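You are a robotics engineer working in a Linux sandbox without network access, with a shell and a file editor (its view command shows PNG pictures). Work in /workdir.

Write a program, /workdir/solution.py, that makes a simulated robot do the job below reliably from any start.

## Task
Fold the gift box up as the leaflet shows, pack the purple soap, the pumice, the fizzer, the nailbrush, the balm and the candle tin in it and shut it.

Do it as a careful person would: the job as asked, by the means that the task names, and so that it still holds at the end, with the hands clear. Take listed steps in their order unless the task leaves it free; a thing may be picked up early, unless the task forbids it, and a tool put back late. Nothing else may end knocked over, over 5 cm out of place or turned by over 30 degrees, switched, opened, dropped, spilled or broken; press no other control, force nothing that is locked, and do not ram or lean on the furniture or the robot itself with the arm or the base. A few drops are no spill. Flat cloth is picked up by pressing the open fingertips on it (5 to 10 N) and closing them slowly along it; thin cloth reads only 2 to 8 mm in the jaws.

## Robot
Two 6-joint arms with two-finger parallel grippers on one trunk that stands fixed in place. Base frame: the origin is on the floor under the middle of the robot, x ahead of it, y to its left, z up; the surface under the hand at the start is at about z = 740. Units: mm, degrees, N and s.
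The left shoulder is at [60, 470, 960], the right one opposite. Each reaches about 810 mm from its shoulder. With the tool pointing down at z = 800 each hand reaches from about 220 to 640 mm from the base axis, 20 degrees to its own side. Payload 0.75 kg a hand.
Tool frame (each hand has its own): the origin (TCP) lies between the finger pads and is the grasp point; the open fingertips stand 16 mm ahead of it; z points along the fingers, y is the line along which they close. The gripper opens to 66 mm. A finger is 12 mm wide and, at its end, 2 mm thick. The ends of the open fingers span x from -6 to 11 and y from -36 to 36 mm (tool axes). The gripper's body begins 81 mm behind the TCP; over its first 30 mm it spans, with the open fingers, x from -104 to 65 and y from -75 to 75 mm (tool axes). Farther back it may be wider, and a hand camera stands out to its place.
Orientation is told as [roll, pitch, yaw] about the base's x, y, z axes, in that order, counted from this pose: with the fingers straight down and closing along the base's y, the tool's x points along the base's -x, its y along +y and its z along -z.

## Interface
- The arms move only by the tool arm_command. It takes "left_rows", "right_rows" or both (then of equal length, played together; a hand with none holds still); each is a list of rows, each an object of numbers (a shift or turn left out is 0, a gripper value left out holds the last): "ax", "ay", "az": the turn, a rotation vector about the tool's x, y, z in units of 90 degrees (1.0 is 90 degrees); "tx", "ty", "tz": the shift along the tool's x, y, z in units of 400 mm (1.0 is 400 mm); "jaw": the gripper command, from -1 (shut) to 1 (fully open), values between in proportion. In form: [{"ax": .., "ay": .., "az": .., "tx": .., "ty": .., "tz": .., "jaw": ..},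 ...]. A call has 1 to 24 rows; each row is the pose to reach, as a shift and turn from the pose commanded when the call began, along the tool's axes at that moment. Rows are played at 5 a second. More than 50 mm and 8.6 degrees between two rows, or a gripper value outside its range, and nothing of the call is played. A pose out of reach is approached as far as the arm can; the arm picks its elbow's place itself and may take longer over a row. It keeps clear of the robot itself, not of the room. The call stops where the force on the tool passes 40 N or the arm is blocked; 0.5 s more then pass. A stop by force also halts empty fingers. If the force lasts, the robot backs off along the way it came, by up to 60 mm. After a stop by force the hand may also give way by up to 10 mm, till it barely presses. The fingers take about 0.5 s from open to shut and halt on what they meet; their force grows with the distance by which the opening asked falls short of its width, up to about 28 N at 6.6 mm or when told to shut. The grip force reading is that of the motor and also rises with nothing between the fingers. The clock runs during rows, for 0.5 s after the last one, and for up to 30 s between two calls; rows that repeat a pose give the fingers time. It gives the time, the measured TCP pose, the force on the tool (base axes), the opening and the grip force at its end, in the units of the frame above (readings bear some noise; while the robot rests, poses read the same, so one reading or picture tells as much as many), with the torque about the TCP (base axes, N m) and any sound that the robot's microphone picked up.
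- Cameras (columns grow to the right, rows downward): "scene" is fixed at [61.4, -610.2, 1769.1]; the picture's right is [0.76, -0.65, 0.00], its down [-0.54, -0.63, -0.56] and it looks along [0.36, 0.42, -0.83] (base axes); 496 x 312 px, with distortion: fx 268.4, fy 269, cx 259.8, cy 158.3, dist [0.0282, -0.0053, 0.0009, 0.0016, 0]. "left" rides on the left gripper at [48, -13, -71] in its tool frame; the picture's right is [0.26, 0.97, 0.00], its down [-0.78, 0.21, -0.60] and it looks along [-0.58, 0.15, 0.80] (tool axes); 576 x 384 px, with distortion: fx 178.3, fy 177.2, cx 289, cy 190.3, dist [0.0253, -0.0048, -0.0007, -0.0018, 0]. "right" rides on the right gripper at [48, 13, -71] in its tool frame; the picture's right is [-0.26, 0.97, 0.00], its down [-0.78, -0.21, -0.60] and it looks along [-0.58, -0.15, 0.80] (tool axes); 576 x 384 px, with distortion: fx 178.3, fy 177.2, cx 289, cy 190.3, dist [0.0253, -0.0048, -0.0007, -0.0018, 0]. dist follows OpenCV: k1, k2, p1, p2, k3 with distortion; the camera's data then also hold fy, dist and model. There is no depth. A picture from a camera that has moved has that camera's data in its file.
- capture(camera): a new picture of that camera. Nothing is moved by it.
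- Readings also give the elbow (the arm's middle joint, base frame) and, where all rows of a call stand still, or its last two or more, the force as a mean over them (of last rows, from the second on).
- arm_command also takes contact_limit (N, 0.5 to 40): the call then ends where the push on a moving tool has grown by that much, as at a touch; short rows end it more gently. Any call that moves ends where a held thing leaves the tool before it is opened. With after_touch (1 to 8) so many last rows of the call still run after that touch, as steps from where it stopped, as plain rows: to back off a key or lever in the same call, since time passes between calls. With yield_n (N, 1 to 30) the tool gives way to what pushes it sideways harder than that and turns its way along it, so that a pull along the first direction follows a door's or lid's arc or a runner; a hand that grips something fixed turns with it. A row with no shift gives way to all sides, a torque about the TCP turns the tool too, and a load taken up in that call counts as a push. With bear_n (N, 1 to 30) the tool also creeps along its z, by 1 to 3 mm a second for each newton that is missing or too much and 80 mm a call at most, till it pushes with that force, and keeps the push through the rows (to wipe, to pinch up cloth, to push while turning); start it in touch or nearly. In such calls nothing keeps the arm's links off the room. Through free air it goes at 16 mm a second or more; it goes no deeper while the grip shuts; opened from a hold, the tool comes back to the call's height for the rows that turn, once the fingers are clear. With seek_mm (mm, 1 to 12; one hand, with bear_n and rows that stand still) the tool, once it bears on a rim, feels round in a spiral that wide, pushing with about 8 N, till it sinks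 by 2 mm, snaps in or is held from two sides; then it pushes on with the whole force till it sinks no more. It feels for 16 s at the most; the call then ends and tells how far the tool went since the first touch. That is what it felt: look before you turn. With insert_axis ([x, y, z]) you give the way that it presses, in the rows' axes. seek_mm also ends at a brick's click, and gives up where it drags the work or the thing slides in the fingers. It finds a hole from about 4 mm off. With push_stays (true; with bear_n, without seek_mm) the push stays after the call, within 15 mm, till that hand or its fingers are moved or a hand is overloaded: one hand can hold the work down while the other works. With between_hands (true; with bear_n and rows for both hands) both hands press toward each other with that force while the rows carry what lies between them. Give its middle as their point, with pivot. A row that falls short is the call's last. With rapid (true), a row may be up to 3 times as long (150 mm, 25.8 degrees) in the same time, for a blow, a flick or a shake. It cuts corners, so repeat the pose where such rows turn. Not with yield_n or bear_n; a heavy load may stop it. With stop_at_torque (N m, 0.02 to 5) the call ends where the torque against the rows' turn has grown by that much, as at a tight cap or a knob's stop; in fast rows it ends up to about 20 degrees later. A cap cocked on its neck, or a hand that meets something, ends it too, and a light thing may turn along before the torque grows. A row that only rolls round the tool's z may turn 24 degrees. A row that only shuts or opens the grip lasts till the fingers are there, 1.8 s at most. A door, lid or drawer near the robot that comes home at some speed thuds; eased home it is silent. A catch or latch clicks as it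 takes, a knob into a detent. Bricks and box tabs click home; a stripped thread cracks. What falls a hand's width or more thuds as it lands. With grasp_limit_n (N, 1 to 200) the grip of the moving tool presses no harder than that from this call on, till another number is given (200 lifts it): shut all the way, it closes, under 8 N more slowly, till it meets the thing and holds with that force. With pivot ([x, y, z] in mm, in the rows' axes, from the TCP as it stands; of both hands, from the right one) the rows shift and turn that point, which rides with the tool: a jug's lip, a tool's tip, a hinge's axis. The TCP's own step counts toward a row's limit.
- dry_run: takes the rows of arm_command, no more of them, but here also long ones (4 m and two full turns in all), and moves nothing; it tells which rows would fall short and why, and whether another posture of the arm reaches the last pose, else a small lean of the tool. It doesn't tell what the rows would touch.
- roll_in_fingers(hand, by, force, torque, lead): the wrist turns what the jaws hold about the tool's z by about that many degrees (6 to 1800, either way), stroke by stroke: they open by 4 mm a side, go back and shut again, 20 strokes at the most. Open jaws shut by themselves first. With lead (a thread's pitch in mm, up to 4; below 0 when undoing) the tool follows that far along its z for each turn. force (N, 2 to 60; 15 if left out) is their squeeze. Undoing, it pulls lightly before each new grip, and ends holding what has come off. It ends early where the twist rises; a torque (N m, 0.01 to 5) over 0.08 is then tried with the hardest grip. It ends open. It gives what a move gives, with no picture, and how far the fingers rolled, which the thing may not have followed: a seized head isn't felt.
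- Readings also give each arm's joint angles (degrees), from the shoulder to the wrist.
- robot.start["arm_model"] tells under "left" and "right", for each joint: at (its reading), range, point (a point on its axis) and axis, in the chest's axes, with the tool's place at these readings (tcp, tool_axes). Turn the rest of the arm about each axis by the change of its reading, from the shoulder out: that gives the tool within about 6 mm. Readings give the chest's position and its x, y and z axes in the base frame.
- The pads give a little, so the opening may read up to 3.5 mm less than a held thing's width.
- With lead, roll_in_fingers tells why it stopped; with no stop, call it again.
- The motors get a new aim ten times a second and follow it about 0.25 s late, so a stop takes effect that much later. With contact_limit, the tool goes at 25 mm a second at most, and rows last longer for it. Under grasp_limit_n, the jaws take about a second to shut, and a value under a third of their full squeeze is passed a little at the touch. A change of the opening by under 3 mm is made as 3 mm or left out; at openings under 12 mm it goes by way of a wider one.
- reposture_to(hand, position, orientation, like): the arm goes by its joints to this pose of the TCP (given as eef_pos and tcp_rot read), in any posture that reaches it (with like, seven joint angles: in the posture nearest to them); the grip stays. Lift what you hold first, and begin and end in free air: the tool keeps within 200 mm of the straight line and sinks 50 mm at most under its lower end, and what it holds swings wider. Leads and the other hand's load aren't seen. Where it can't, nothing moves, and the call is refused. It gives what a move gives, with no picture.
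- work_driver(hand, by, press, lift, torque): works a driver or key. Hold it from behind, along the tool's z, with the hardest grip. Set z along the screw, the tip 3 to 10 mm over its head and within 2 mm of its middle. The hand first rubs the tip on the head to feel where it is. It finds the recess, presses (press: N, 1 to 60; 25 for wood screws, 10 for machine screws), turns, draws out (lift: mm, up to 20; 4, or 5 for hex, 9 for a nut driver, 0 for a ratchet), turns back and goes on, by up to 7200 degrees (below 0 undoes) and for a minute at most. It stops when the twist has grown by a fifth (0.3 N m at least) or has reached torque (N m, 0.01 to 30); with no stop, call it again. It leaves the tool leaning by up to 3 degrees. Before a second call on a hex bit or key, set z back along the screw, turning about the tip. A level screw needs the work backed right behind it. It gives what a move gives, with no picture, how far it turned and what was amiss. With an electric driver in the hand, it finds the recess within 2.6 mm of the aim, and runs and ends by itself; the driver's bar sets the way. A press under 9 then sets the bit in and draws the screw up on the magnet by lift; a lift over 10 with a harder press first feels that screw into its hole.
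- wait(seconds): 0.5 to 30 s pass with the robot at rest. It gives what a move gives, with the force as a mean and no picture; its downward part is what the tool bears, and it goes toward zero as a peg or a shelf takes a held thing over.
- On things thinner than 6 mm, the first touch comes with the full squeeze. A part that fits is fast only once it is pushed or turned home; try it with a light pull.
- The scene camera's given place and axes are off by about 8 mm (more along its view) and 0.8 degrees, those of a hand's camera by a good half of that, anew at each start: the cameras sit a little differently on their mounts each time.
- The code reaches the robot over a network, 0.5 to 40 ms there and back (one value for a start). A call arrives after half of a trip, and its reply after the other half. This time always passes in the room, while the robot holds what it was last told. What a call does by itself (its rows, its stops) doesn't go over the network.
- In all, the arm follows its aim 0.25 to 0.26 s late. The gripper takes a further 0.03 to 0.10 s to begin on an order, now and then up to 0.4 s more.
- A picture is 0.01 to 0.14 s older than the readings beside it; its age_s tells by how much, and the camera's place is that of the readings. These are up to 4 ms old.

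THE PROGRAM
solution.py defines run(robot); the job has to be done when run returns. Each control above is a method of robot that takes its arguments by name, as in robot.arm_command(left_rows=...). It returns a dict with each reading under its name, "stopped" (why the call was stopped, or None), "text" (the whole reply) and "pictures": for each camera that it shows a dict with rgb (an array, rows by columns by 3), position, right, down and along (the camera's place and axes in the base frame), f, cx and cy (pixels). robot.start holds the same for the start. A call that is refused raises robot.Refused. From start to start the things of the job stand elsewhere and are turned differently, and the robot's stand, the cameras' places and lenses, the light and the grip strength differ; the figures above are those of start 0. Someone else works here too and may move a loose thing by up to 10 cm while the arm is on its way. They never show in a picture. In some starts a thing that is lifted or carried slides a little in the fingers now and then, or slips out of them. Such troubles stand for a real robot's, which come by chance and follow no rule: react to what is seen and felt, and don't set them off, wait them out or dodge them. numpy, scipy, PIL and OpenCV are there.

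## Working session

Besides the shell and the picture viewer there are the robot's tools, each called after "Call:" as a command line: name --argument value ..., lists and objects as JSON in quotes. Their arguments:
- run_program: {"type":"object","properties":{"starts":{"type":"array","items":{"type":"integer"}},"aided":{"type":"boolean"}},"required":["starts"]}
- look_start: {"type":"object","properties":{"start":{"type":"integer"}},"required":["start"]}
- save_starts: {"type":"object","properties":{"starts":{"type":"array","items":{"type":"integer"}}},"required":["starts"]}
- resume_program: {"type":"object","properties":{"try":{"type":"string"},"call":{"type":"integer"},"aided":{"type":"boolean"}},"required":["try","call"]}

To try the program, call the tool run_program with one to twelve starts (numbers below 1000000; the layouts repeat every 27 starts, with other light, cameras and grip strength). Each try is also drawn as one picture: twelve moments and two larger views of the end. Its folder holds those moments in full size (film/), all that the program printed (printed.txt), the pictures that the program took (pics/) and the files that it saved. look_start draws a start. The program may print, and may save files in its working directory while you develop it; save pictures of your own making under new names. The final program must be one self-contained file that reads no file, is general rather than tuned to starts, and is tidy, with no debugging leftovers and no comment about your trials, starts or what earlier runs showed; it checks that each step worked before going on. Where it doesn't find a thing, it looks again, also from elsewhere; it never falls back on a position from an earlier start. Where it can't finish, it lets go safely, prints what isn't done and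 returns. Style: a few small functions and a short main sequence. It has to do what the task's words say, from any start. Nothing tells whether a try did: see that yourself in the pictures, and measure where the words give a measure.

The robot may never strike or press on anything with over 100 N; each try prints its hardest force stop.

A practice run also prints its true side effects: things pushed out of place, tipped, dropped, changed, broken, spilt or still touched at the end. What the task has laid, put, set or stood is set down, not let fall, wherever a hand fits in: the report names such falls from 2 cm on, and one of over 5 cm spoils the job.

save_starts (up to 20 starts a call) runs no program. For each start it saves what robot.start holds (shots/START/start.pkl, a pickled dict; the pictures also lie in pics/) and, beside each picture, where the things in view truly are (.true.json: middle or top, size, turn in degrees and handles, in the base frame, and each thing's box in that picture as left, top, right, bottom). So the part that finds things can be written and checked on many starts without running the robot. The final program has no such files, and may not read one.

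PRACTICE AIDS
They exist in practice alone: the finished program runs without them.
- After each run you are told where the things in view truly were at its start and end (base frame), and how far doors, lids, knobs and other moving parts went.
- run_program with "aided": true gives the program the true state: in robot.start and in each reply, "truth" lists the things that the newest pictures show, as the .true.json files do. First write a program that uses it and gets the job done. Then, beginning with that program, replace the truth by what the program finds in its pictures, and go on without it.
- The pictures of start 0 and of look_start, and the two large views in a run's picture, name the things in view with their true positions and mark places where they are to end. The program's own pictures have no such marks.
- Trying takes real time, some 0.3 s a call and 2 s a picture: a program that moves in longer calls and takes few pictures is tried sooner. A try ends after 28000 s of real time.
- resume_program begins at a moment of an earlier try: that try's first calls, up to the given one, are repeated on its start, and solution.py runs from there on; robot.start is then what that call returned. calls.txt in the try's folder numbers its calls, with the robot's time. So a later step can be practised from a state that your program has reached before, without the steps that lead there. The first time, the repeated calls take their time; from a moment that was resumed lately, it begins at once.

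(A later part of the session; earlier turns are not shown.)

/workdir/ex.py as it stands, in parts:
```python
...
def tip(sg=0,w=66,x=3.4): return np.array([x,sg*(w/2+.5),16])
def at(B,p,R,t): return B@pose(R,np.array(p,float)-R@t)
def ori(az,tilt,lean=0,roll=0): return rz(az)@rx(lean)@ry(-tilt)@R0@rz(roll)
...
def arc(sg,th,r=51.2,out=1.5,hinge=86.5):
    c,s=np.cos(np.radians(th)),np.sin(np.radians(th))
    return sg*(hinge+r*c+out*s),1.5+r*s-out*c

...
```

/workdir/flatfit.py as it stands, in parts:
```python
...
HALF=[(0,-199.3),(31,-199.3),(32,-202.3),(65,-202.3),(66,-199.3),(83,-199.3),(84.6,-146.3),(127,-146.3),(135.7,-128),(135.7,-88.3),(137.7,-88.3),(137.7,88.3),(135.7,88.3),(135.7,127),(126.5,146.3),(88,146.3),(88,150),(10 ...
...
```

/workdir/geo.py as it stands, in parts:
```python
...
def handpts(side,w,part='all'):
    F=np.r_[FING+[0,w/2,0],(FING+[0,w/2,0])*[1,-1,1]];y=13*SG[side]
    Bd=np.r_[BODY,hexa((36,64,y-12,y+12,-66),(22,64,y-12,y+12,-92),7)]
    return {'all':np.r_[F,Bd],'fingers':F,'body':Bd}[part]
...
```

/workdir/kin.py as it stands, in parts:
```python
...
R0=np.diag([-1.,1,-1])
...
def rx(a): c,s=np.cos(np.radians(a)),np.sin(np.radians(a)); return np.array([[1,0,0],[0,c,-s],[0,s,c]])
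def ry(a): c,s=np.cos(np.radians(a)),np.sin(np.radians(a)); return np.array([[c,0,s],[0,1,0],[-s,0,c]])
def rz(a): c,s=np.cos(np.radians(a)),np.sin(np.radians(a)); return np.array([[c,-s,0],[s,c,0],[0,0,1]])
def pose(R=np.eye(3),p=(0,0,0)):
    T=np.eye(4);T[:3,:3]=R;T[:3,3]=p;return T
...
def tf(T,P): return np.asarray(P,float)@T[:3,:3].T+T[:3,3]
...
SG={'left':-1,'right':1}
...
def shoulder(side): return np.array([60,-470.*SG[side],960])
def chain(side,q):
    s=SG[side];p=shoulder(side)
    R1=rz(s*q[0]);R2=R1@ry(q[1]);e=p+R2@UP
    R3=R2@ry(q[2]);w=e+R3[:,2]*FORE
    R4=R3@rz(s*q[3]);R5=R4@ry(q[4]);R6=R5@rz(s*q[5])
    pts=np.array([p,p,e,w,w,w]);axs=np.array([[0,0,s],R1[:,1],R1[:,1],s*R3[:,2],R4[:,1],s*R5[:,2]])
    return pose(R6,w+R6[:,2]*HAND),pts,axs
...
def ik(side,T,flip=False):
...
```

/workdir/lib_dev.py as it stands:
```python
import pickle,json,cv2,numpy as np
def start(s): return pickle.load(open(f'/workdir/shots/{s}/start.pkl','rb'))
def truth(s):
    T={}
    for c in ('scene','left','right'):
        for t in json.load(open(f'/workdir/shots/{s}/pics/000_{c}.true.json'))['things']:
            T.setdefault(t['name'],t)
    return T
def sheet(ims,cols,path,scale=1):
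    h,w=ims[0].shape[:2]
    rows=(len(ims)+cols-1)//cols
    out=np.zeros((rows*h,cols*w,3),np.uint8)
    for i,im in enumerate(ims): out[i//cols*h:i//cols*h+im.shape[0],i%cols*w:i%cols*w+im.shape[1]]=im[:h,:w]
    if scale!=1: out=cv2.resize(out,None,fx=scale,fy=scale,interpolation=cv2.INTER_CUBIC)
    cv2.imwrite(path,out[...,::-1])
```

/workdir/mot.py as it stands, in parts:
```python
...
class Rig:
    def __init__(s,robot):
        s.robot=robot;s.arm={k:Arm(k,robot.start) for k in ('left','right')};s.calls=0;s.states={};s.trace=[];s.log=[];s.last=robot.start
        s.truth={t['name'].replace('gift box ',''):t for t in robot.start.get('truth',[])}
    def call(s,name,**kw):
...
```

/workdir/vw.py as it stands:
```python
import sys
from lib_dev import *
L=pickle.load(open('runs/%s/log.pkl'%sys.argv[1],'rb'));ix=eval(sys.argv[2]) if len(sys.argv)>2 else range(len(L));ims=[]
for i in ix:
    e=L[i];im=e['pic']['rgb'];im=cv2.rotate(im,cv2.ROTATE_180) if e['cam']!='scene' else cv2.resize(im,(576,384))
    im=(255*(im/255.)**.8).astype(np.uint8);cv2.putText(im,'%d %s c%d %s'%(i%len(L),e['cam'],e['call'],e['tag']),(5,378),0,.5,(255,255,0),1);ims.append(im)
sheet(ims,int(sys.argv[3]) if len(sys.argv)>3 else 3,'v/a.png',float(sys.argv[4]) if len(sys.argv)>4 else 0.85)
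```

```bash
cd /workdir; cat runs/023_start0/printed.txt; python3 vw.py 023_start0; ls runs/023_start0 runs/023_start0/film start0 start0/pics; cat cal2.py; cat shape2.py; cat flatfit.py
```

```text
20 down 0.1 w61.9 f0.0 [429.0, -27.0] 3.0   | r [-85.7 -23.9   0.6] F[ 0. -1. 20.] L[  3.   5. -18.]
21 shut 0.3 w51.0 f15.5 [427.0, -27.0] 3.0   | r [-86.7 -23.6   0.2] F[ -6. -12.  23.] L[  3.   4. -17.]
22 lean20 23.0 w48.3 f16.1 [427.0, -27.0] 3.0  ls=23 | r [-88.6 -22.8   0.2] F[-4. -5. 21.] L[  3.   4. -16.]
23 lean45 47.7 w47.3 f16.1 [427.0, -27.0] 3.0  ls=48 | r [-88.1 -21.7   1. ] F[-7. -6. 20.] L[  2.   3. -16.]
STOP stopped in row 4 (right hand): the held thing left the tool; the commanded pose is now the measured one ["right joints allow a turn about the tool's z of: [220.0, -120.0]", 'stopped in row 4 (right hand): the held thing left the tool; the commanded pose is now the measured one']
25 back 18.2 w8.2 f0.0 [422.0, -28.0] 2.0  ls=18 | r [-98.9 -24.3   5.2] F[ 1.  2. -0.] L[  5.  11. -27.]
26 open 18.4 w66.0 f0.0 [431.0, -22.0] 3.0  ls=18 | r [-77.7 -19.9   3.9] F[-2.  0. -0.] L[  5.   9. -22.]
29 hold [431.0, -23.0] 3.0  ls=18 | l [-9.5 43.7  0.1] F[-4.  2. 29.] L[ -3.   5. -17.] | r [-140.5  -28.    26.2] F[0. 1. 2.] L[ 41.  62. -64.]
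30 under [431.0, -23.0] 3.0  ls=18 | l [-9.4 43.7  0.1] F[-3.  2. 29.] L[ -3.   5. -17.] | r [-134.6  -28.4    3.8] F[-9. -8.  3.] L[ 46.  61. -66.]
31 to15 [431.0, -23.0] 3.0  ls=37 | l [-9.3 43.8 -0. ] F[-3.  2. 30.] L[ -3.   5. -17.] | r [-125.9  -24.9   14.2] F[-6. -3. -3.] L[ 42.  54. -53.]
32 to30 [431.0, -23.0] 3.0  ls=50 | l [-9.3 43.7 -0. ] F[-3.  2. 31.] L[ -3.   5. -17.] | r [-118.4  -25.    22.4] F[-6. -2. -5.] L[ 38.  46. -44.]
33 to50 [431.0, -23.0] 3.0  ls=69 | l [-9.3 43.7  0.1] F[-3.  4. 31.] L[ -3.   5. -17.] | r [-105.2  -26.    30.9] F[-4.  0. -6.] L[ 31.  35. -32.]
34 to70 [432.0, -23.0] 3.0  ls=83 | l [-10.3  43.8  -0. ] F[-2.  2. 31.] L[ -3.   5. -17.] | r [-94.7 -28.5  36.5] F[-10.  -5.  -0.] L[ 30.  32. -28.]
37 to90 [432.0, -23.0] 3.0  ls=105 | l [-10.3  43.8  -0. ] F[-2.  2. 31.] L[ -3.   5. -17.] | r [-80.1 -28.3  35.5] F[-9. -5.  2.] L[ 24.  25. -21.]
38 to110 [432.0, -23.0] 3.0  ls=124 | l [-10.2  43.8  -0. ] F[-3.  1. 32.] L[ -3.   5. -17.] | r [-68.  -28.4  30.3] F[-8. -6.  3.] L[ 22.  22. -19.]
39 to130 [432.0, -23.0] 3.0  ls=140 lbe=-9 lfe=-9 | l [-10.1  43.9  -0. ] F[-2.  1. 31.] L[ -3.   5. -17.] | r [-59.6 -28.3  23.1] F[-10.  -8.  10.] L[ 23.  23. -22.]
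40 to150 [432.0, -22.0] 3.0  ls=150 lbe=-38 lfe=-38 | l [-9.7 42.9 -0.1] F[-1.  1. 30.] L[ -4.   5. -16.] | r [-55.1 -28.9  17.3] F[-13. -14.  22.] L[ 31.  33. -36.]
STOP stopped in row 4 (right hand): the force on the tool passed its limit at 42 N (the readings are from after the stop); the commanded pose is now the measured one ["right joints allow a turn about the tool's z of: [220.0, -120.0]", 'stops so far: 1, the hardest at 42 N', 'stopped in row 4 (right hand): the force on the tool passed its limit at 42 N (the readings are from after the stop); the commanded pose is now the measured one']
41 to172 [433.0, -21.0] 3.0  ls=160 lbe=-76 lfe=-76 | l [-9.8 42.5  0.8] F[1. 0. 2.] L[ -3.   4. -17.] | r [-51.9 -29.   11.8] F[-2. -3.  8.] L[ 38.  43. -51.]
44 held [434.0, -21.0] 3.0  ls=158 lbe=-72 lfe=-72 | l [-10.5  42.6   0.8] F[ 1. -0.  1.] L[ -3.   4. -17.] | r [-53.1 -28.9  12.8] F[-1. -2.  6.] L[ 39.  44. -53.]
45 back [435.0, -21.0] 4.0  ls=93 lfe=-40 lbe=-40 | l [-10.4  43.    1.2] F[1. 0. 2.] L[ -3.   4. -17.] | r [-98.3 -25.   62. ] F[ 5.  8. -2.] L[ 46.  58. -66.]
runs/023_start0:
calls.txt
film
film.png
log.pkl
pics
printed.txt
solution.py
states.pkl
trace.pkl

runs/023_start0/film:
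00_31s.png
01_37s.png
02_44s.png
03_44s.png
04_49s.png
05_57s.png
06_62s.png
07_67s.png
08_73s.png
09_73s.png
10_81s.png
11_84s.png

start0:
pics

start0/pics:
000_left.json
000_left.png
000_right.json
000_right.png
000_scene.json
000_scene.png
from lib_dev import *
from flatfit import *
from scipy.optimize import least_squares
np.set_printoptions(precision=1,suppress=True,linewidth=170)
def grav(side,q):
    T,pts,axs=chain(side,q);g=np.array([0,0,-1.])
    coms=[(1,0.8,(pts[1]+2*pts[2])/3),(2,0.75,(pts[2]+pts[3])/2),(4,1.0,pts[3]+T[:3,2]*95-T[:3,0]*15)]
    return np.array([sum(m*9.81e-3*axs[j]@np.cross(c-pts[j],g) for k,m,c in coms if k>=j or k==4) for j in range(6)])
if __name__=='__main__':
 for run,B in (('005_start0',pose(rz(12),[390,13,740])),('005_start23',pose(rz(14),[393,-47,740]))):
  L=pickle.load(open('runs/%s/log.pkl'%run,'rb'))[1:]
  for side in ('left','right'):
    sig=np.r_[np.full(6,3),np.array([8,8,8,.5,.5,.5]),np.full(6,.5),np.full(6,1),np.array([1,1,.3,.02,.02,.5])]
    z=np.zeros(30)
    def cam(x,q,g,M): return fk(side,q+x[:6]+x[12:18]*g+x[18:24]*np.tanh(g/.03))@twist(x[6:12])@M
    for rep in range(2):
        D=[]
        for e in L:
            if e['side']!=side: continue
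            T=toolpose(e['read'],side);C0=campose(e['pic']);q=joints(e['read'],side);g=grav(side,q);M=inv(T)@C0
            q=q+np.clip(ik(side,T)-q,-.3,.3)
            C,inf=fit(e['pic'],cam(z*sig,q,g,M),B)
            if C is None or inf['rms']>.5: continue
            D.append((q,T,M,C,np.linalg.cholesky(np.linalg.inv(np.linalg.inv(inf['H']*.2)+np.diag([.3,.3,.3,.05,.05,.05])**2)).T,g,inf))
        def errs(z):
            x=z*sig
            return [untwist(inv(B@twist(x[24:])@inv(B)@C)@cam(x,q,g,M)) for q,T,M,C,W,g,_ in D]
        r=least_squares(lambda z:np.r_[np.concatenate([d[4]@e for d,e in zip(D,errs(z))]),z],z,loss='soft_l1',f_scale=2,max_nfev=25);z=r.x
    x=z*sig
    print(run,side,len(D),'cost %.0f'%r.cost,'q',x[:6],'t',x[6:12],'g',x[12:18],'l',x[18:24])
    if side=='right':
      for d,e in zip(D,errs(z)):
        q,T,M,C,W,g,inf=d;Tt=C@inv(M)@inv(twist(x[6:12]))
        print(q.round(0),inf['n'],'%.2f'%inf['rms'],'chi %.1f'%np.linalg.norm(W@e),'tip',(Tt-cam(x,q,g,M)@inv(M)@inv(twist(x[6:12])))[:3,3],'raw',(Tt-T)[:3,3],'dq',ik(side,Tt)-q)
from lib_dev import *
from kin import *
from scipy.optimize import least_squares
from scipy.ndimage import map_coordinates
np.set_printoptions(precision=2,suppress=True,linewidth=170)
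L=pickle.load(open('runs/007_start0/log.pkl','rb'))
def nominal(side):
    Ms=[inv(toolpose(d,side))@campose(d['pictures'][side]) for d in map(start,range(29))]
    return pose(Rot.from_matrix([m[:3,:3] for m in Ms]).mean().as_matrix(),np.mean([m[:3,3] for m in Ms],0)),np.std([untwist(inv(Ms[0])@m) for m in Ms],0)
M={}
for s in ('left','right'): M[s],sd=nominal(s);print(s,M[s][:3],sd)
print(np.std([[start(s)['pictures']['left'][k] for k in('f','cx','cy')] for s in range(29)],0))
def fp(P,sg,w): return P*[1,sg,1]+[0,sg*w/2,0]
pic=L[17]['pic'];un=lambda x,y,ox=0,oy=0:(575-((x-ox)/1.4),383-((y-oy)/1.4))
obs=[(0,1,66,un(332,296)),(1,1,66,un(340,277)),(3,1,66,un(303,75)),(0,-1,66,un(489,334)),(1,-1,66,un(488,314)),(3,-1,66,un(606,100))]
obs+=[(i,1,16,un(*p,0,537.6)) for i,p in enumerate([(387,847),(392,828),(272,757),(386,620)])]+[(i,-1,16,un(*p,0,537.6)) for i,p in enumerate([(426,857),(428,838),(552,817),(497,620)])]
P0=np.array([(7,.5,16),(-2,.5,16),(21,16,-22),(-28,7,-40.)])
r=least_squares(lambda x:np.r_[np.concatenate([project(pic,tf(inv(pose(p=x[12:])@M['left']),fp(x[:12].reshape(4,3)[i],sg,w)))-p for i,sg,w,p in obs]),x[12:]*[3,.1,3],(x[:12]-P0.ravel())*.05],np.r_[P0.ravel(),0,0,0])
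print(r.x[:12].reshape(4,3),r.x[12:],r.fun[:28].round(0));P=r.x[:12].reshape(4,3)
views=[(0,e['cam'],e['pic'],e['read'][e['cam']+'_width']) for e in L[17:]]+[(s,c,start(s)['pictures'][c],66) for s in range(1,29) for c in('left','right')]
keys=sorted({v[:2] for v in views});X={k:np.zeros(6) for k in keys}
SEG=[(0,2,np.linspace(.08,.8,16)),(1,3,np.linspace(.05,.8,20)),(0,1,np.linspace(.3,.7,4))]
def pts(P,w,Mx,pic):
    o=[];N=[]
    for sg in (1,-1):
        Q=fp(P,sg,w);c=project(pic,tf(inv(Mx),Q.mean(0)))
        for a,b,t in SEG:
            p=project(pic,tf(inv(Mx),Q[a]+np.outer(t,Q[b]-Q[a])));d=p[-1]-p[0];n=np.array([d[1],-d[0]])/np.linalg.norm(d);n*=np.sign(n@(p[len(p)//2]-c))
            o.append(p);N.append(np.tile(n,(len(p),1)))
    return np.concatenate(o),np.concatenate(N)
def mount(c,x): return pose(p=x[:3])@M[c]@twist(np.r_[0,0,0,x[3:]])
for reach in (20,14,8,5,3,3):
    obs=[]
    for s,c,pic,w in views:
        if w<10: continue
        p,n=pts(P,w,mount(c,X[s,c]),pic);t=np.arange(-reach-2,reach+2.1,.5);Q=p[:,None]+n[:,None]*t[None,:,None]
        f=cv2.GaussianBlur(pic['rgb'].astype(np.float32),(0,0),.7);pr=map_coordinates(f[...,0],[Q[...,1],Q[...,0]],order=1)
        d=(pr[:,6:-2]-pr[:,2:-6])*(pr[:,:-8]<70);k=d.argmax(1);i=np.arange(len(k));ok=(d[i,k]>12)&(k>0)&(k<d.shape[1]-1)
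        k=np.clip(k,1,d.shape[1]-2);a,b,cc=d[i,k-1],d[i,k],d[i,k+1];tg=p+n*(t[4+k]+np.clip(.25*(a-cc)/(a-2*b+cc-1e-9),-.5,.5))[:,None]
        obs.append((s,c,pic,w,tg,n,ok))
    for it in range(3):
        nP=12;H=np.zeros((12+6*len(keys),)*2);g=np.zeros(len(H));rs=[]
        for s,c,pic,w,tg,n,ok in obs:
            res=lambda z:np.sum((pts(P+z[:12].reshape(4,3),w,mount(c,X[s,c]+z[12:]),pic)[0]-tg)*n,1)[ok]
            r=res(np.zeros(18));J=np.array([(res(e*1e-3)-r)*1e3 for e in np.eye(18)]).T;wt=1/(1+(r/(reach/5))**2)*3/reach;rs.append(np.median(abs(r)))
            ix=np.r_[0:12,12+6*keys.index((s,c))+np.arange(6)];H[np.ix_(ix,ix)]+=J.T@(J*wt[:,None]);g[ix]+=J.T@(wt*r)
        pw=np.r_[np.full(12,.02),np.tile(1/np.array([4,4,4,.4,.4,.4])**2,len(keys))];pw[[8,11]]=100
        dz=-np.linalg.solve(H+np.diag(pw),g+pw*np.r_[np.zeros(12),np.concatenate([X[k] for k in keys])])
        P=P+dz[:12].reshape(4,3)
        for i,k in enumerate(keys): X[k]=X[k]+dz[12+6*i:18+6*i]
    print(reach,np.median(rs),P.round(1).tolist())
A=np.array([X[k] for k in keys]);print(A.mean(0),A.std(0));print([(k,X[k].round(1)) for k in keys if k[0] in(0,23)]);print(np.std([M[k[1]][:3,:3].T@X[k][:3] for k in keys],0))
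from kin import *
from scipy.ndimage import map_coordinates
HALF=[(0,-199.3),(31,-199.3),(32,-202.3),(65,-202.3),(66,-199.3),(83,-199.3),(84.6,-146.3),(127,-146.3),(135.7,-128),(135.7,-88.3),(137.7,-88.3),(137.7,88.3),(135.7,88.3),(135.7,127),(126.5,146.3),(88,146.3),(88,150),(100,155.5),(110,167),(118,180),(124.5,195),(124.5,293),(82.5,310),(82.5,316),(77,316),(66,358),(0,358)]
def samples(half=HALF,step=3):
    poly=np.array(half+[(-u,v) for u,v in half[::-1]],float);P=[];N=[]
    for a,b in zip(poly,np.roll(poly,-1,0)):
        L=np.linalg.norm(b-a)
        if L<8: continue
        t=(b-a)/L
        for s in np.arange(3,L-2,step): P.append(a+t*s);N.append([t[1],-t[0]])
    return np.c_[P,np.full(len(P),3.)],np.c_[N,np.zeros(len(N))]
def pinkness(rgb):
    f=rgb.astype(np.float32)
    return f[...,2]-0.8*f[...,1]+0.25*(f[...,0]-f[...,1])
def fit(pic,C,B,half=HALF):
    g=cv2.GaussianBlur(pinkness(pic['rgb']),(0,0),0.7);f=pic['rgb'].astype(float)
    P,N=samples(half);P=tf(B,P);N=N@B[:3,:3].T;H,W=g.shape;C0=C
    lum=f[...,2]
    for reach in (30,25,15,8,5,3,3):
        Pc=tf(inv(C),P);px=project(pic,Pc);t=project(pic,tf(inv(C),P+np.cross([0,0,1],N)))-px
        n=np.c_[t[:,1],-t[:,0]];n/=np.linalg.norm(n,axis=1)[:,None]+1e-9
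        n*=np.sign(np.sum(n*(project(pic,tf(inv(C),P+N))-px),1))[:,None]
        ok=(Pc[:,2]>20)&(np.hypot(Pc[:,0],Pc[:,1])<2.1*Pc[:,2])&(px[:,0]>4)&(px[:,0]<W-5)&(px[:,1]>4)&(px[:,1]<H-5)
        s=np.arange(-reach-3,reach+3.1,.5);Q=px[:,None]+n[:,None]*s[None,:,None]
        pr=map_coordinates(g,[Q[...,1],Q[...,0]],order=1,mode='nearest')
        pl=map_coordinates(lum,[Q[...,1],Q[...,0]],order=1,mode='nearest')
        rb=map_coordinates((f[...,0]-f[...,2])/(f[...,0]+10),[Q[...,1],Q[...,0]],order=1,mode='nearest')
        sc=(pr[:,:-12]-pr[:,12:]>20)&(rb[:,12:]>0.2)
        d=(pl[:,5:-7]-pl[:,7:-5])*sc
        k=d.argmax(1);i=np.arange(len(k));ok&=(d[i,k]>10)&(k>0)&(k<d.shape[1]-1)
        k=np.clip(k,1,d.shape[1]-2);a,b,c=d[i,k-1],d[i,k],d[i,k+1]
        off=s[6+k]+0.25*(a-c)/(a-2*b+c-1e-9);tgt=px+n*off[:,None]
        if ok.sum()<20: return None,None
        for it in range(4):
            res=lambda x: np.sum((project(pic,tf(inv(C@twist(x)),P[ok]))-tgt[ok])*n[ok],1)
            r=res(np.zeros(6));J=np.array([(res(e*1e-3)-r)*1e3 for e in np.eye(6)]).T
            w=1/(1+(r/(reach/5))**2)
            Wp=np.diag(1/np.array([10,10,10,3,3,3.])**2)*reach
            C=C@twist(-np.linalg.solve(J.T@(J*w[:,None])+Wp,J.T@(w*r)+Wp@untwist(inv(C0)@C)))
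    return C,dict(n=ok.sum(),rms=np.median(abs(r)),H=J.T@(J*w[:,None]),P=P[ok],tgt=tgt[ok],nn=n[ok],w=w)
```

View /workdir/v/a.png

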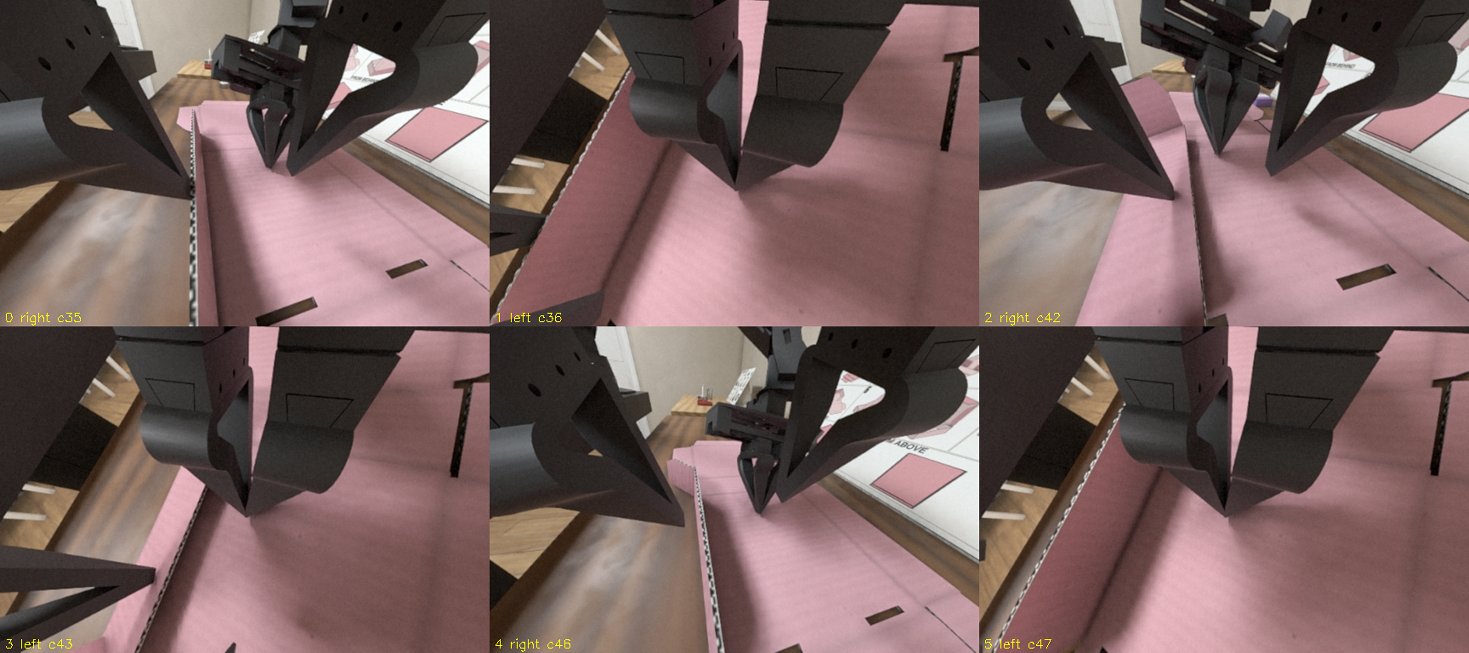

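View /workdir/start0/pics/000_scene.png

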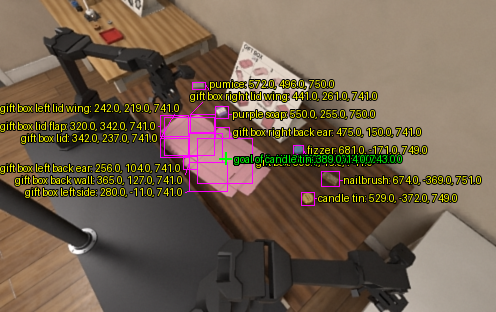

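```bash
cd /workdir; cat > lay.py <<'E'
from lib_dev import *
from flatfit import HALF
from kin import *
poly=np.array(HALF+[(-u,v) for u,v in HALF[::-1]],float)
t=truth(0);print([k for k in t]);print(t['purple soap']);print([ (k,v) for k,v in t.items() if 'leaf' in k or 'card' in k])
ims=[]
for s in range(27):
    t=truth(s);im=np.full((190,330,3),255,np.uint8);k=.25
    b=t['gift box'];m=1 if abs(b['yaw'])<90 else -1
    px=lambda P:np.c_[165-np.array(P)[:,1]*k*m,190-(np.array(P)[:,0]-150)*k].astype(np.int32)
    cv2.fillPoly(im,[px(tf(pose(rz(b['yaw']),b['centre']),np.c_[poly,poly[:,0]*0]))],(240,170,190))
    cv2.polylines(im,[px(tf(pose(rz(0 if m>0 else 180),[400,0,0]),np.c_[poly,poly[:,0]*0]))],True,(0,0,0))
    for n,v in t.items():
        if n.startswith('gift') or 'centre' not in v: continue
        sz=np.array(v['size'][:2])/2;c=np.array([[1,1,0],[1,-1,0],[-1,-1,0],[-1,1,0]])*np.r_[sz,0]
        cv2.fillPoly(im,[px(tf(pose(rz(v.get('yaw',0)),v['centre']),c))],(0,0,200) if sz.max()<50 else (0,150,0))
    cv2.putText(im,str(s),(3,14),0,.5,(0,0,0));cv2.rectangle(im,(0,0),(329,189),(128,128,128));ims.append(im)
sheet(ims,5,'v/a.png',.9)
E
python3 lay.py
```

```text
['gift box', 'purple soap', 'gift box inside', 'pumice', 'fizzer', 'nailbrush', 'balm', 'candle tin', 'gift box left back ear', 'gift box back wall', 'gift box left lid wing', 'gift box left side', 'gift box lid', 'gift box right back ear', 'gift box right lid wing', 'gift box lid flap']
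{'name': 'purple soap', 'centre': [550.0, 255.0, 750.0], 'size': [62.0, 44.0, 20.0], 'yaw': 81.0, 'tilt': 0, 'foot_top_z': [740.0, 760.0], 'box': [215, 106, 228, 118]}
[]
```

View /workdir/v/a.png

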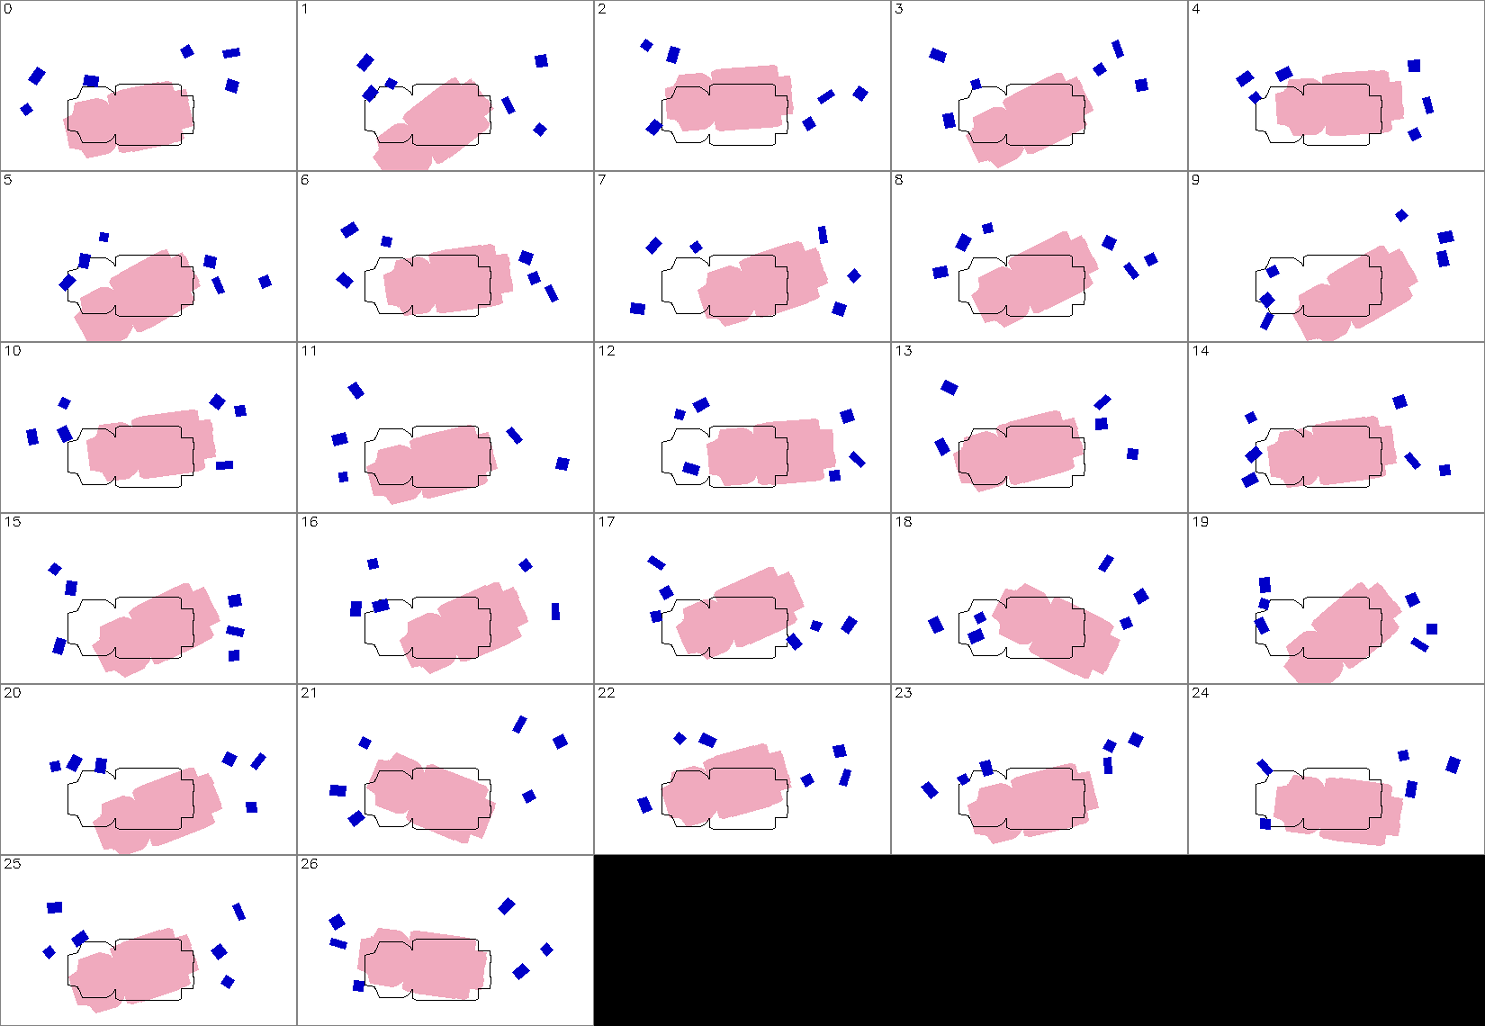

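```bash
cd /workdir; cat > post.py <<'E'
from ex import *
import geo
from scipy.spatial import cKDTree
from scipy.optimize import differential_evolution
def thin(P,d):
    _,i=np.unique(np.round(P/d),axis=0,return_index=True);return P[i]
CL={}
def cloud(side,w,part='all'):
    k=(side,int(w),part)
    if k not in CL: CL[k]=thin(geo.handpts(side,w,part),9)
    return CL[k]
def armm(side,T,w,floor=772):
    """margins, about mm"""
    q=ik(side,T)
    if q is None:
        return dict(reach=-(np.linalg.norm(T[:3,3]-T[:3,2]*HAND-shoulder(side))-600))
    P=tf(T,cloud(side,w,'body'));d=np.linalg.norm(T[:3,3]-T[:3,2]*HAND-shoulder(side))
    return dict(reach=602-d,q1=(68-q[1])*3,q4=min(q[4]-14,122-q[4])*2,roll=(168-max(abs(q[3]),abs(q[5])))*2,robot=np.maximum(P[:,0]-178,P[:,2]-835).min(),floor=P[:,2].min()-floor)
def fore(side,T):
    q=ik(side,T)
    if q is None: return np.zeros((0,3))
    _,p,_=chain(side,q);d=p[3]-p[2];e=np.cross(d,[0,0,1]);e/=np.linalg.norm(e);f=np.cross(d,e)/300
    ring=np.array([[np.cos(a),np.sin(a)] for a in np.linspace(0,6.28,7)])*30
    return np.concatenate([p[2]+d*t+ring@[e,f] for t in np.linspace(.3,1,8)])
def body(side,T,w): return np.r_[tf(T,cloud(side,w)),fore(side,T)]
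def alpha(R,n):
    P=(np.array([[x,y,-38] for x in(-26,27) for y in(-25,25)])-[3.4,0,16])@R.T
    return np.degrees(np.arctan2(P@n,P[:,2])).max()
TS=tip(0,0)
def other(s): return 'left' if s=='right' else 'right'
def pair(B,side,path,n,hold,x,floor=772,verbose=False,amin=35):
    Rw=ori(x[0],x[1],0,x[2]);Rh=ori(x[3],x[4],0,x[5]);H=at(B,list(hold)+[3],Rh,TS);m={}
    for k,v in armm(other(side),H,0,floor).items(): m['h'+k]=v
    tree=cKDTree(body(other(side),H,0))
    for p in path:
        T=at(B,p,Rw,TS)
        for k,v in armm(side,T,0,floor).items(): m[k]=min(m.get(k,99),v)
        m['gap']=min(m.get('gap',99),tree.query(body(side,T,0),distance_upper_bound=70)[0].min()-8)
    if n is not None: m['alpha']=(alpha(Rw,np.array(n))-amin)*3+20
    if verbose: print('   ',np.round(x).tolist(),{k:int(v) for k,v in sorted(m.items(),key=lambda kv:kv[1])[:5]})
    v=np.minimum(np.array(list(m.values())),60)
    return np.log(np.exp(-v/5).sum())*5+.12*(x[1]+x[4])
def search(B,side,path,n,hold,floor=772,tmax=38,**kw):
    s=SG[side];b=[(s*70-110,s*70+110),(0,tmax),(-180,180),(-s*70-70,-s*70+70),(0,30),(-180,180)]
    r=differential_evolution(lambda x:pair(B,side,path,n,hold,x,floor,**kw),b,maxiter=14,popsize=7,seed=1,polish=False,tol=0)
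    pair(B,side,path,n,hold,r.x,floor,True,**kw);return r
def pinch(B,side,c,n,tilts=(0,10,20)):
    """c: point on crease, n: inward direction (az)"""
    for flip in (1,-1):
      for tilt in (-20,-10,0,10,20):
        m={}
        for lean in (-3,10,20,30,40):
            R=rz(n+90)@rx(lean)@ry(-tilt)@R0@rz(0 if flip>0 else 180)
            T=at(B,list(c)+[1.5],R,tip(-flip,66 if lean<0 else 48))
            for k,v in armm(side,T,66).items(): m[k]=min(m.get(k,99),v)
        if min(m.values())>0: print('   pinch',side,flip,tilt,{k:int(v) for k,v in sorted(m.items(),key=lambda kv:kv[1])[:3]})
def sidepath(sg,v,hinge=86.5,r=40,end=150): return [[arc(sg,th,rr,1.5,hinge)[0],v,max(4,arc(sg,th,rr,1.5,hinge)[1])] for th,rr in ((3,r+25),(90,r),(end,r))]
if __name__=='__main__':
  import time
  for b in ((395,-10,0),(390,-10,-15)):
    B=pose(rz(b[2]),[b[0],b[1],740]);print(b)
    for sg in (-1,1):
      for side in ('right','left'):
        t=time.time();print(' side',sg,side);v=-50*SG[side]
        pinch(B,side,(sg*86.5,v),0 if sg<0 else 180)
        search(B,side,sidepath(sg,v),(-sg,0,0),(0,-v*1.2))
E
time python3 post.py
```

```text
(395, -10, 0)
 side -1 right
   pinch right 1 -10 {'floor': 1, 'q1': 3, 'robot': 16}
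   pinch right 1 0 {'floor': 5, 'robot': 16, 'q1': 26}
   pinch right 1 10 {'floor': 3, 'robot': 16, 'q4': 38}
   pinch right -1 -10 {'floor': 7, 'q1': 8, 'roll': 16}
   pinch right -1 0 {'floor': 10, 'robot': 16, 'roll': 24}
   pinch right -1 10 {'floor': 5, 'robot': 16, 'q4': 36}
    [156.0, 20.0, 178.0, -100.0, 22.0, 148.0] {'hfloor': 31, 'gap': 33, 'robot': 38, 'floor': 40, 'hq4': 54}
 side -1 left
   pinch left 1 -10 {'floor': 1, 'robot': 16, 'roll': 37}
   pinch left 1 0 {'floor': 5, 'robot': 16, 'q1': 19}
   pinch left -1 -20 {'floor': 2, 'robot': 16, 'q4': 16}
   pinch left -1 -10 {'floor': 7, 'robot': 16, 'q1': 34}
   pinch left -1 0 {'floor': 10, 'q1': 15, 'robot': 16}
    [-149.0, 19.0, 25.0, 138.0, 20.0, -127.0] {'floor': 28, 'gap': 28, 'hfloor': 32, 'alpha': 35, 'robot': 39}
 side 1 right
    [50.0, 20.0, 150.0, -76.0, 16.0, -175.0] {'q1': 29, 'floor': 35, 'q4': 38, 'gap': 41, 'reach': 41}
 side 1 left
    [-53.0, 24.0, -147.0, 42.0, 10.0, -157.0] {'q1': 27, 'floor': 30, 'q4': 30, 'gap': 37, 'reach': 41}
(390, -10, -15)
 side -1 right
   pinch right 1 -10 {'floor': 1, 'robot': 8, 'q1': 13}
   pinch right 1 0 {'robot': 4, 'floor': 5, 'q1': 37}
    [142.0, 18.0, -57.0, -63.0, 15.0, -166.0] {'gap': 25, 'robot': 26, 'floor': 32, 'roll': 42, 'hfloor': 47}
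 side -1 left
   pinch left 1 -10 {'floor': 1, 'q1': 24, 'robot': 34}
   pinch left 1 0 {'floor': 5, 'q1': 8, 'reach': 24}
   pinch left -1 -20 {'floor': 2, 'q4': 26, 'robot': 31}
   pinch left -1 -10 {'floor': 7, 'q1': 22, 'robot': 26}
   pinch left -1 0 {'q1': 4, 'floor': 10, 'reach': 20}
    [-107.0, 18.0, -158.0, 96.0, 15.0, 46.0] {'robot': 32, 'gap': 35, 'hfloor': 39, 'floor': 41, 'alpha': 44}
 side 1 right
   pinch right -1 -20 {'floor': 2, 'q4': 11, 'q1': 50}
   pinch right -1 -10 {'floor': 7, 'q1': 35, 'q4': 42}
   pinch right -1 0 {'floor': 10, 'q1': 10, 'reach': 16}
    [53.0, 17.0, 79.0, -82.0, 19.0, 155.0] {'floor': 36, 'hfloor': 37, 'alpha': 44, 'q4': 46, 'gap': 48}
 side 1 left
    [-31.0, 29.0, -142.0, 94.0, 12.0, 166.0] {'q1': 14, 'q4': 19, 'floor': 21, 'reach': 27, 'gap': 37}
real	0m12.614s
user	0m12.643s
sys	0m0.042s
```

```bash
cd /workdir; cat > post2.py <<'E'
from post import *
def wori(n,lean,tilt,flip,yaw=0): return rz(n+90+yaw)@rx(lean)@ry(-tilt)@R0@rz(0 if flip>0 else 180)
def pair(B,side,path,n,hold,flip,x,floor=768,verbose=False):
    Rw=wori(n,x[0],x[1],flip,x[2]);Rh=ori(x[3],x[4],0,x[5]);H=at(B,list(hold)+[3],Rh,TS);m={}
    for k,v in armm(other(side),H,0,floor).items(): m['h'+k]=v
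    tree=cKDTree(body(other(side),H,0))
    for p in path:
        T=at(B,p,Rw,tip(flip,66))
        for k,v in armm(side,T,66,floor).items(): m[k]=min(m.get(k,99),v)
        m['gap']=min(m.get('gap',99),tree.query(body(side,T,66),distance_upper_bound=70)[0].min()-8)
    if verbose: print('   flip',flip,np.round(x).tolist(),{k:int(v) for k,v in sorted(m.items(),key=lambda kv:kv[1])[:4]})
    v=np.minimum(np.array(list(m.values())),60)
    return np.log(np.exp(-v/5).sum())*5+.15*(abs(x[1])+x[4]+abs(x[2]))
def search(B,side,path,n,hold,floor=768,lean=(-22,-17)):
    s=SG[side];b=[lean,(-22,22),(-15,15),(-s*70-70,-s*70+70),(0,30),(-180,180)]
    rs=[(differential_evolution(lambda x:pair(B,side,path,n,hold,f,x,floor),b,maxiter=16,popsize=7,seed=1,polish=False,tol=0),f) for f in(1,-1)]
    r,f=min(rs,key=lambda r:r[0].fun);pair(B,side,path,n,hold,f,r.x,floor,True)
def pinch(B,side,c,n):
    o=[]
    for flip in (1,-1):
      for tilt in (-20,-10,0,10,20):
        m={}
        for lean in (-3,10,20,30,40):
            T=at(B,list(c)+[1.5],wori(n,lean,tilt,flip),tip(-flip,66 if lean<0 else 48))
            for k,v in armm(side,T,66,750).items(): m[k]=min(m.get(k,99),v)
        o.append((min(m.values())-abs(tilt)*.1,flip,tilt,{k:int(v) for k,v in sorted(m.items(),key=lambda kv:kv[1])[:2]}))
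    print('   pinch',*sorted(o,key=lambda o:-o[0])[0][1:])
if __name__=='__main__':
  for b in ((400,-50,0),(395,-30,-12),(395,-10,-25)):
    B=pose(rz(b[2]),[b[0],b[1],740]);print(b)
    for sg,side,v in ((-1,'right',-45),(-1,'left',50),(1,'right',-55)):
        print(' side',sg,side);n=0 if sg<0 else 180
        pinch(B,side,(sg*86.5,v),n)
        search(B,side,sidepath(sg,v),n,(0,-np.sign(v)*65))
E
time python3 post2.py
```

```text
(400, -50, 0)
 side -1 right
   pinch 1 0 {'robot': 21, 'floor': 27}
   flip 1 [-17.0, 1.0, -0.0, -118.0, 12.0, -163.0] {'robot': 1, 'gap': 17, 'hq1': 38, 'q4': 46}
 side -1 left
   pinch -1 -20 {'robot': 20, 'floor': 24}
   flip 1 [-17.0, -15.0, -14.0, 62.0, 0.0, 148.0] {'robot': 7, 'q4': 19, 'gap': 22, 'roll': 35}
 side 1 right
   pinch -1 -10 {'q4': 14, 'q1': 19}
   flip 1 [-17.0, -22.0, -15.0, -31.0, 7.0, 168.0] {'q1': 23, 'gap': 31, 'reach': 34, 'floor': 36}
(395, -30, -12)
 side -1 right
   pinch 1 -10 {'robot': 14, 'q1': 18}
   flip 1 [-17.0, -1.0, 1.0, -103.0, 6.0, -122.0] {'robot': -7, 'gap': 4, 'hq1': 40, 'floor': 51}
 side -1 left
   pinch -1 -20 {'floor': 24, 'q4': 27}
   flip 1 [-17.0, -10.0, -6.0, 80.0, 0.0, 172.0] {'robot': 12, 'q4': 18, 'gap': 27, 'hroll': 28}
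 side 1 right
   pinch -1 -10 {'floor': 29, 'q4': 32}
   flip 1 [-17.0, -18.0, -13.0, -81.0, 10.0, -180.0] {'floor': 40, 'q1': 41, 'gap': 48, 'hq1': 52}
(395, -10, -25)
 side -1 right
   pinch 1 0 {'robot': 11, 'floor': 27}
   flip 1 [-17.0, -11.0, -2.0, -108.0, 29.0, -177.0] {'robot': 4, 'gap': 12, 'hfloor': 20, 'hq1': 28}
 side -1 left
   pinch -1 -20 {'q1': 18, 'floor': 24}
   flip 1 [-17.0, 1.0, -1.0, 121.0, 20.0, -143.0] {'robot': 26, 'q4': 30, 'hfloor': 38, 'hroll': 42}
 side 1 right
   pinch -1 0 {'q1': 32, 'floor': 32}
   flip -1 [-17.0, -18.0, -2.0, -60.0, 9.0, -180.0] {'floor': 42, 'gap': 50, 'q1': 53, 'hq1': 54}
real	0m34.706s
user	0m34.750s
sys	0m0.047s
```

```bash
cd /workdir; cat > post3.py <<'E'
from post2 import *
def ev(B,hs,hold,x,works,floor=768,hfloor=800,verbose=False):
    H=at(B,list(hold)+[3],ori(x[0],x[1],0,x[2]),TS);m={}
    for k,v in armm(hs,H,0,hfloor).items(): m['h'+k]=v
    tree=cKDTree(body(hs,H,0));side=other(hs)
    for name,T,w in works:
        for k,v in armm(side,T,w,floor).items(): m[name+k]=min(m.get(name+k,99),v)
        m[name+'gap']=min(m.get(name+'gap',99),tree.query(body(side,T,w),distance_upper_bound=70)[0].min()-8)
    if verbose: print('   ',hs,hold,np.round(x).tolist(),{k:int(v) for k,v in sorted(m.items(),key=lambda kv:kv[1])[:7]})
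    v=np.minimum(np.array(list(m.values())),60)
    return np.log(np.exp(-v/5).sum())*5+.15*x[1]
def hsearch(B,hs,hold,works,**kw):
    s=SG[hs];r=differential_evolution(lambda x:ev(B,hs,hold,x,works,**kw),[(s*80-60,s*80+60),(0,32),(-180,180)],maxiter=12,popsize=7,seed=1,polish=False,tol=0)
    ev(B,hs,hold,r.x,works,verbose=True,**kw)
def earpath(su,sv,r=38): return [[su*(86.5-r*np.sin(a)),sv*(88.3+r*np.cos(a)),35] for a in np.radians([-60,20,90,160])]
def W(name,B,path,R,t,w): return [(name,at(B,p,R,t),w) for p in path]
if __name__=='__main__':
  for b in ((390,-25,-25),):
    B=pose(rz(b[2]),[b[0],b[1],740]);print(b)
    pinch(B,'left',(-86.5,50),0);pinch(B,'right',(86.5,-50),180);pinch(B,'right',(0,-149),90)
    hsearch(B,'right',(0,-60),W('near',B,sidepath(-1,50),wori(0,-18,0,1),tip(1),66),hfloor=790)
    hsearch(B,'left',(0,60),W('far',B,sidepath(1,-50),wori(180,-18,-15,-1),tip(-1),66),hfloor=790)
    for az,tilt,roll in ((70,10,0),(70,10,180),(70,10,90),(70,10,-90)):
        hsearch(B,'left',(0,40),W('fe',B,earpath(1,-1)+earpath(-1,-1),ori(az,tilt,0,roll),TS,0),floor=800)
    for az,tilt,roll in ((-30,15,0),(-30,15,150),(-30,15,90),(-30,15,-90)):
        hsearch(B,'right',(0,-50),W('be',B,earpath(1,1)+earpath(-1,1),ori(az,tilt,0,roll),TS,0),floor=800)
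    for f in (1,-1):
        hsearch(B,'left',(0,40),W('a',B,[[0,-215,4],[0,-160,70],[0,-95,97],[0,-55,65]],wori(90,-18,0,f),tip(f),66)+W('b',B,[[0,-125,75],[0,-55,60],[0,-55,22]],wori(90,0,0,f),tip(-f),66))
  for b in ((410,-100,0),(400,-110,-10),(380,-100,-20)):
    B=pose(rz(b[2]),[b[0],b[1],740]);print(b)
    pinch(B,'left',(-82,255),0);pinch(B,'left',(82,255),180);pinch(B,'left',(0,315),-90)
    search(B,'left',sidepath(-1,265,82,32,170),0,(0,190));search(B,'left',sidepath(1,265,82,32,170),180,(0,190))
    search(B,'left',[[0,p[0],p[2]] for p in sidepath(1,0,315.6,32,170)],-90,(0,190))
E
time python3 post3.py
```

```text
(390, -25, -25)
   pinch 1 -20 {'q1': 15, 'floor': 17}
   pinch -1 0 {'floor': 32, 'q1': 38}
   pinch -1 0 {'floor': 32, 'q4': 38}
    right (0, -60) [134.0, 11.0, -138.0] {'nearrobot': 21, 'neargap': 27, 'hfloor': 29, 'nearq4': 31, 'hroll': 33, 'nearroll': 41, 'nearfloor': 50}
    left (0, 60) [-68.0, 11.0, 175.0] {'hfloor': 35, 'fargap': 41, 'farfloor': 42, 'hq1': 49, 'farq1': 51, 'hroll': 66, 'hreach': 67}
    left (0, 40) [-107.0, 12.0, -162.0] {'ferobot': 10, 'fegap': 20, 'hfloor': 22, 'hq1': 25, 'hreach': 33, 'feq4': 39, 'fefloor': 45}
    left (0, 40) [-123.0, 0.0, 145.0] {'feroll': -22, 'fegap': 9, 'hq1': 23, 'ferobot': 24, 'hfloor': 25, 'hreach': 28, 'feq4': 37}
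    left (0, 40) [-37.0, 5.0, -109.0] {'fegap': 15, 'ferobot': 15, 'hfloor': 25, 'hq1': 36, 'feq4': 38, 'hreach': 46, 'fefloor': 50}
    left (0, 40) [-90.0, 14.0, -178.0] {'ferobot': 16, 'fegap': 21, 'hfloor': 23, 'hq1': 37, 'feq4': 39, 'hreach': 50, 'fefloor': 51}
    right (0, -50) [131.0, 0.0, -98.0] {'bereach': -8, 'begap': 5, 'beq1': 20, 'hfloor': 24, 'beq4': 27, 'hroll': 31, 'befloor': 38}
    right (0, -50) [103.0, 0.0, -123.0] {'beq1': -7, 'bereach': 0, 'beroll': 4, 'begap': 9, 'hfloor': 24, 'beq4': 25, 'berobot': 28}
    right (0, -50) [88.0, 0.0, -91.0] {'beq1': -14, 'begap': -5, 'bereach': -2, 'hfloor': 24, 'beq4': 26, 'befloor': 42, 'berobot': 43}
    right (0, -50) [53.0, 0.0, -156.0] {'bereach': -6, 'begap': 11, 'beq1': 23, 'hfloor': 25, 'beq4': 26, 'befloor': 44, 'hq1': 68}
    left (0, 40) [-109.0, 17.0, 141.0] {'aq4': 0, 'agap': 6, 'hfloor': 9, 'arobot': 19, 'bgap': 23, 'hq1': 25, 'hreach': 35}
    left (0, 40) [-77.0, 21.0, 155.0] {'aq4': 1, 'hfloor': 7, 'agap': 13, 'bgap': 32, 'afloor': 48, 'hq1': 50, 'arobot': 62}
(410, -100, 0)
   pinch -1 0 {'floor': 32, 'robot': 35}
   pinch 1 0 {'q1': 22, 'floor': 27}
   pinch -1 0 {'roll': 32, 'floor': 32}
   flip -1 [-19.0, -3.0, 0.0, 82.0, 28.0, 156.0] {'gap': 13, 'robot': 16, 'hq1': 19, 'hfloor': 23}
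   flip -1 [-17.0, 21.0, 4.0, 54.0, 28.0, -147.0] {'hq1': 26, 'hfloor': 27, 'q1': 32, 'floor': 35}
   flip 1 [-22.0, -11.0, 6.0, 54.0, 29.0, -139.0] {'gap': 20, 'hfloor': 23, 'hq1': 28, 'floor': 40}
(400, -110, -10)
   pinch -1 0 {'floor': 32, 'q1': 34}
   pinch -1 0 {'roll': -16, 'reach': -16}
   pinch 1 0 {'floor': 27, 'q1': 34}
   flip -1 [-18.0, -1.0, -3.0, 89.0, 30.0, 160.0] {'gap': 15, 'hfloor': 19, 'q4': 19, 'hq1': 20}
   flip -1 [-17.0, 21.0, 12.0, 56.0, 21.0, 117.0] {'reach': -6, 'hq1': 9, 'hreach': 18, 'gap': 19}
   flip 1 [-21.0, -2.0, 10.0, 65.0, 30.0, -143.0] {'gap': 19, 'hfloor': 22, 'hq1': 28, 'hq4': 38}
(380, -100, -20)
   pinch -1 -10 {'q1': 28, 'floor': 29}
   pinch -1 20 {'reach': -29, 'q4': -2}
   pinch 1 0 {'floor': 27, 'q1': 28}
   flip 1 [-17.0, -22.0, -11.0, 75.0, 29.0, 148.0] {'hfloor': 22, 'hq1': 23, 'q4': 23, 'gap': 28}
   flip -1 [-17.0, 22.0, 15.0, 61.0, 12.0, 145.0] {'reach': -43, 'hreach': -22, 'gap': 7, 'q1': 12}
   flip 1 [-20.0, -4.0, -1.0, 77.0, 30.0, -142.0] {'gap': 19, 'hfloor': 22, 'hq1': 23, 'hreach': 40}
real	0m48.827s
user	0m48.929s
sys	0m0.038s
```

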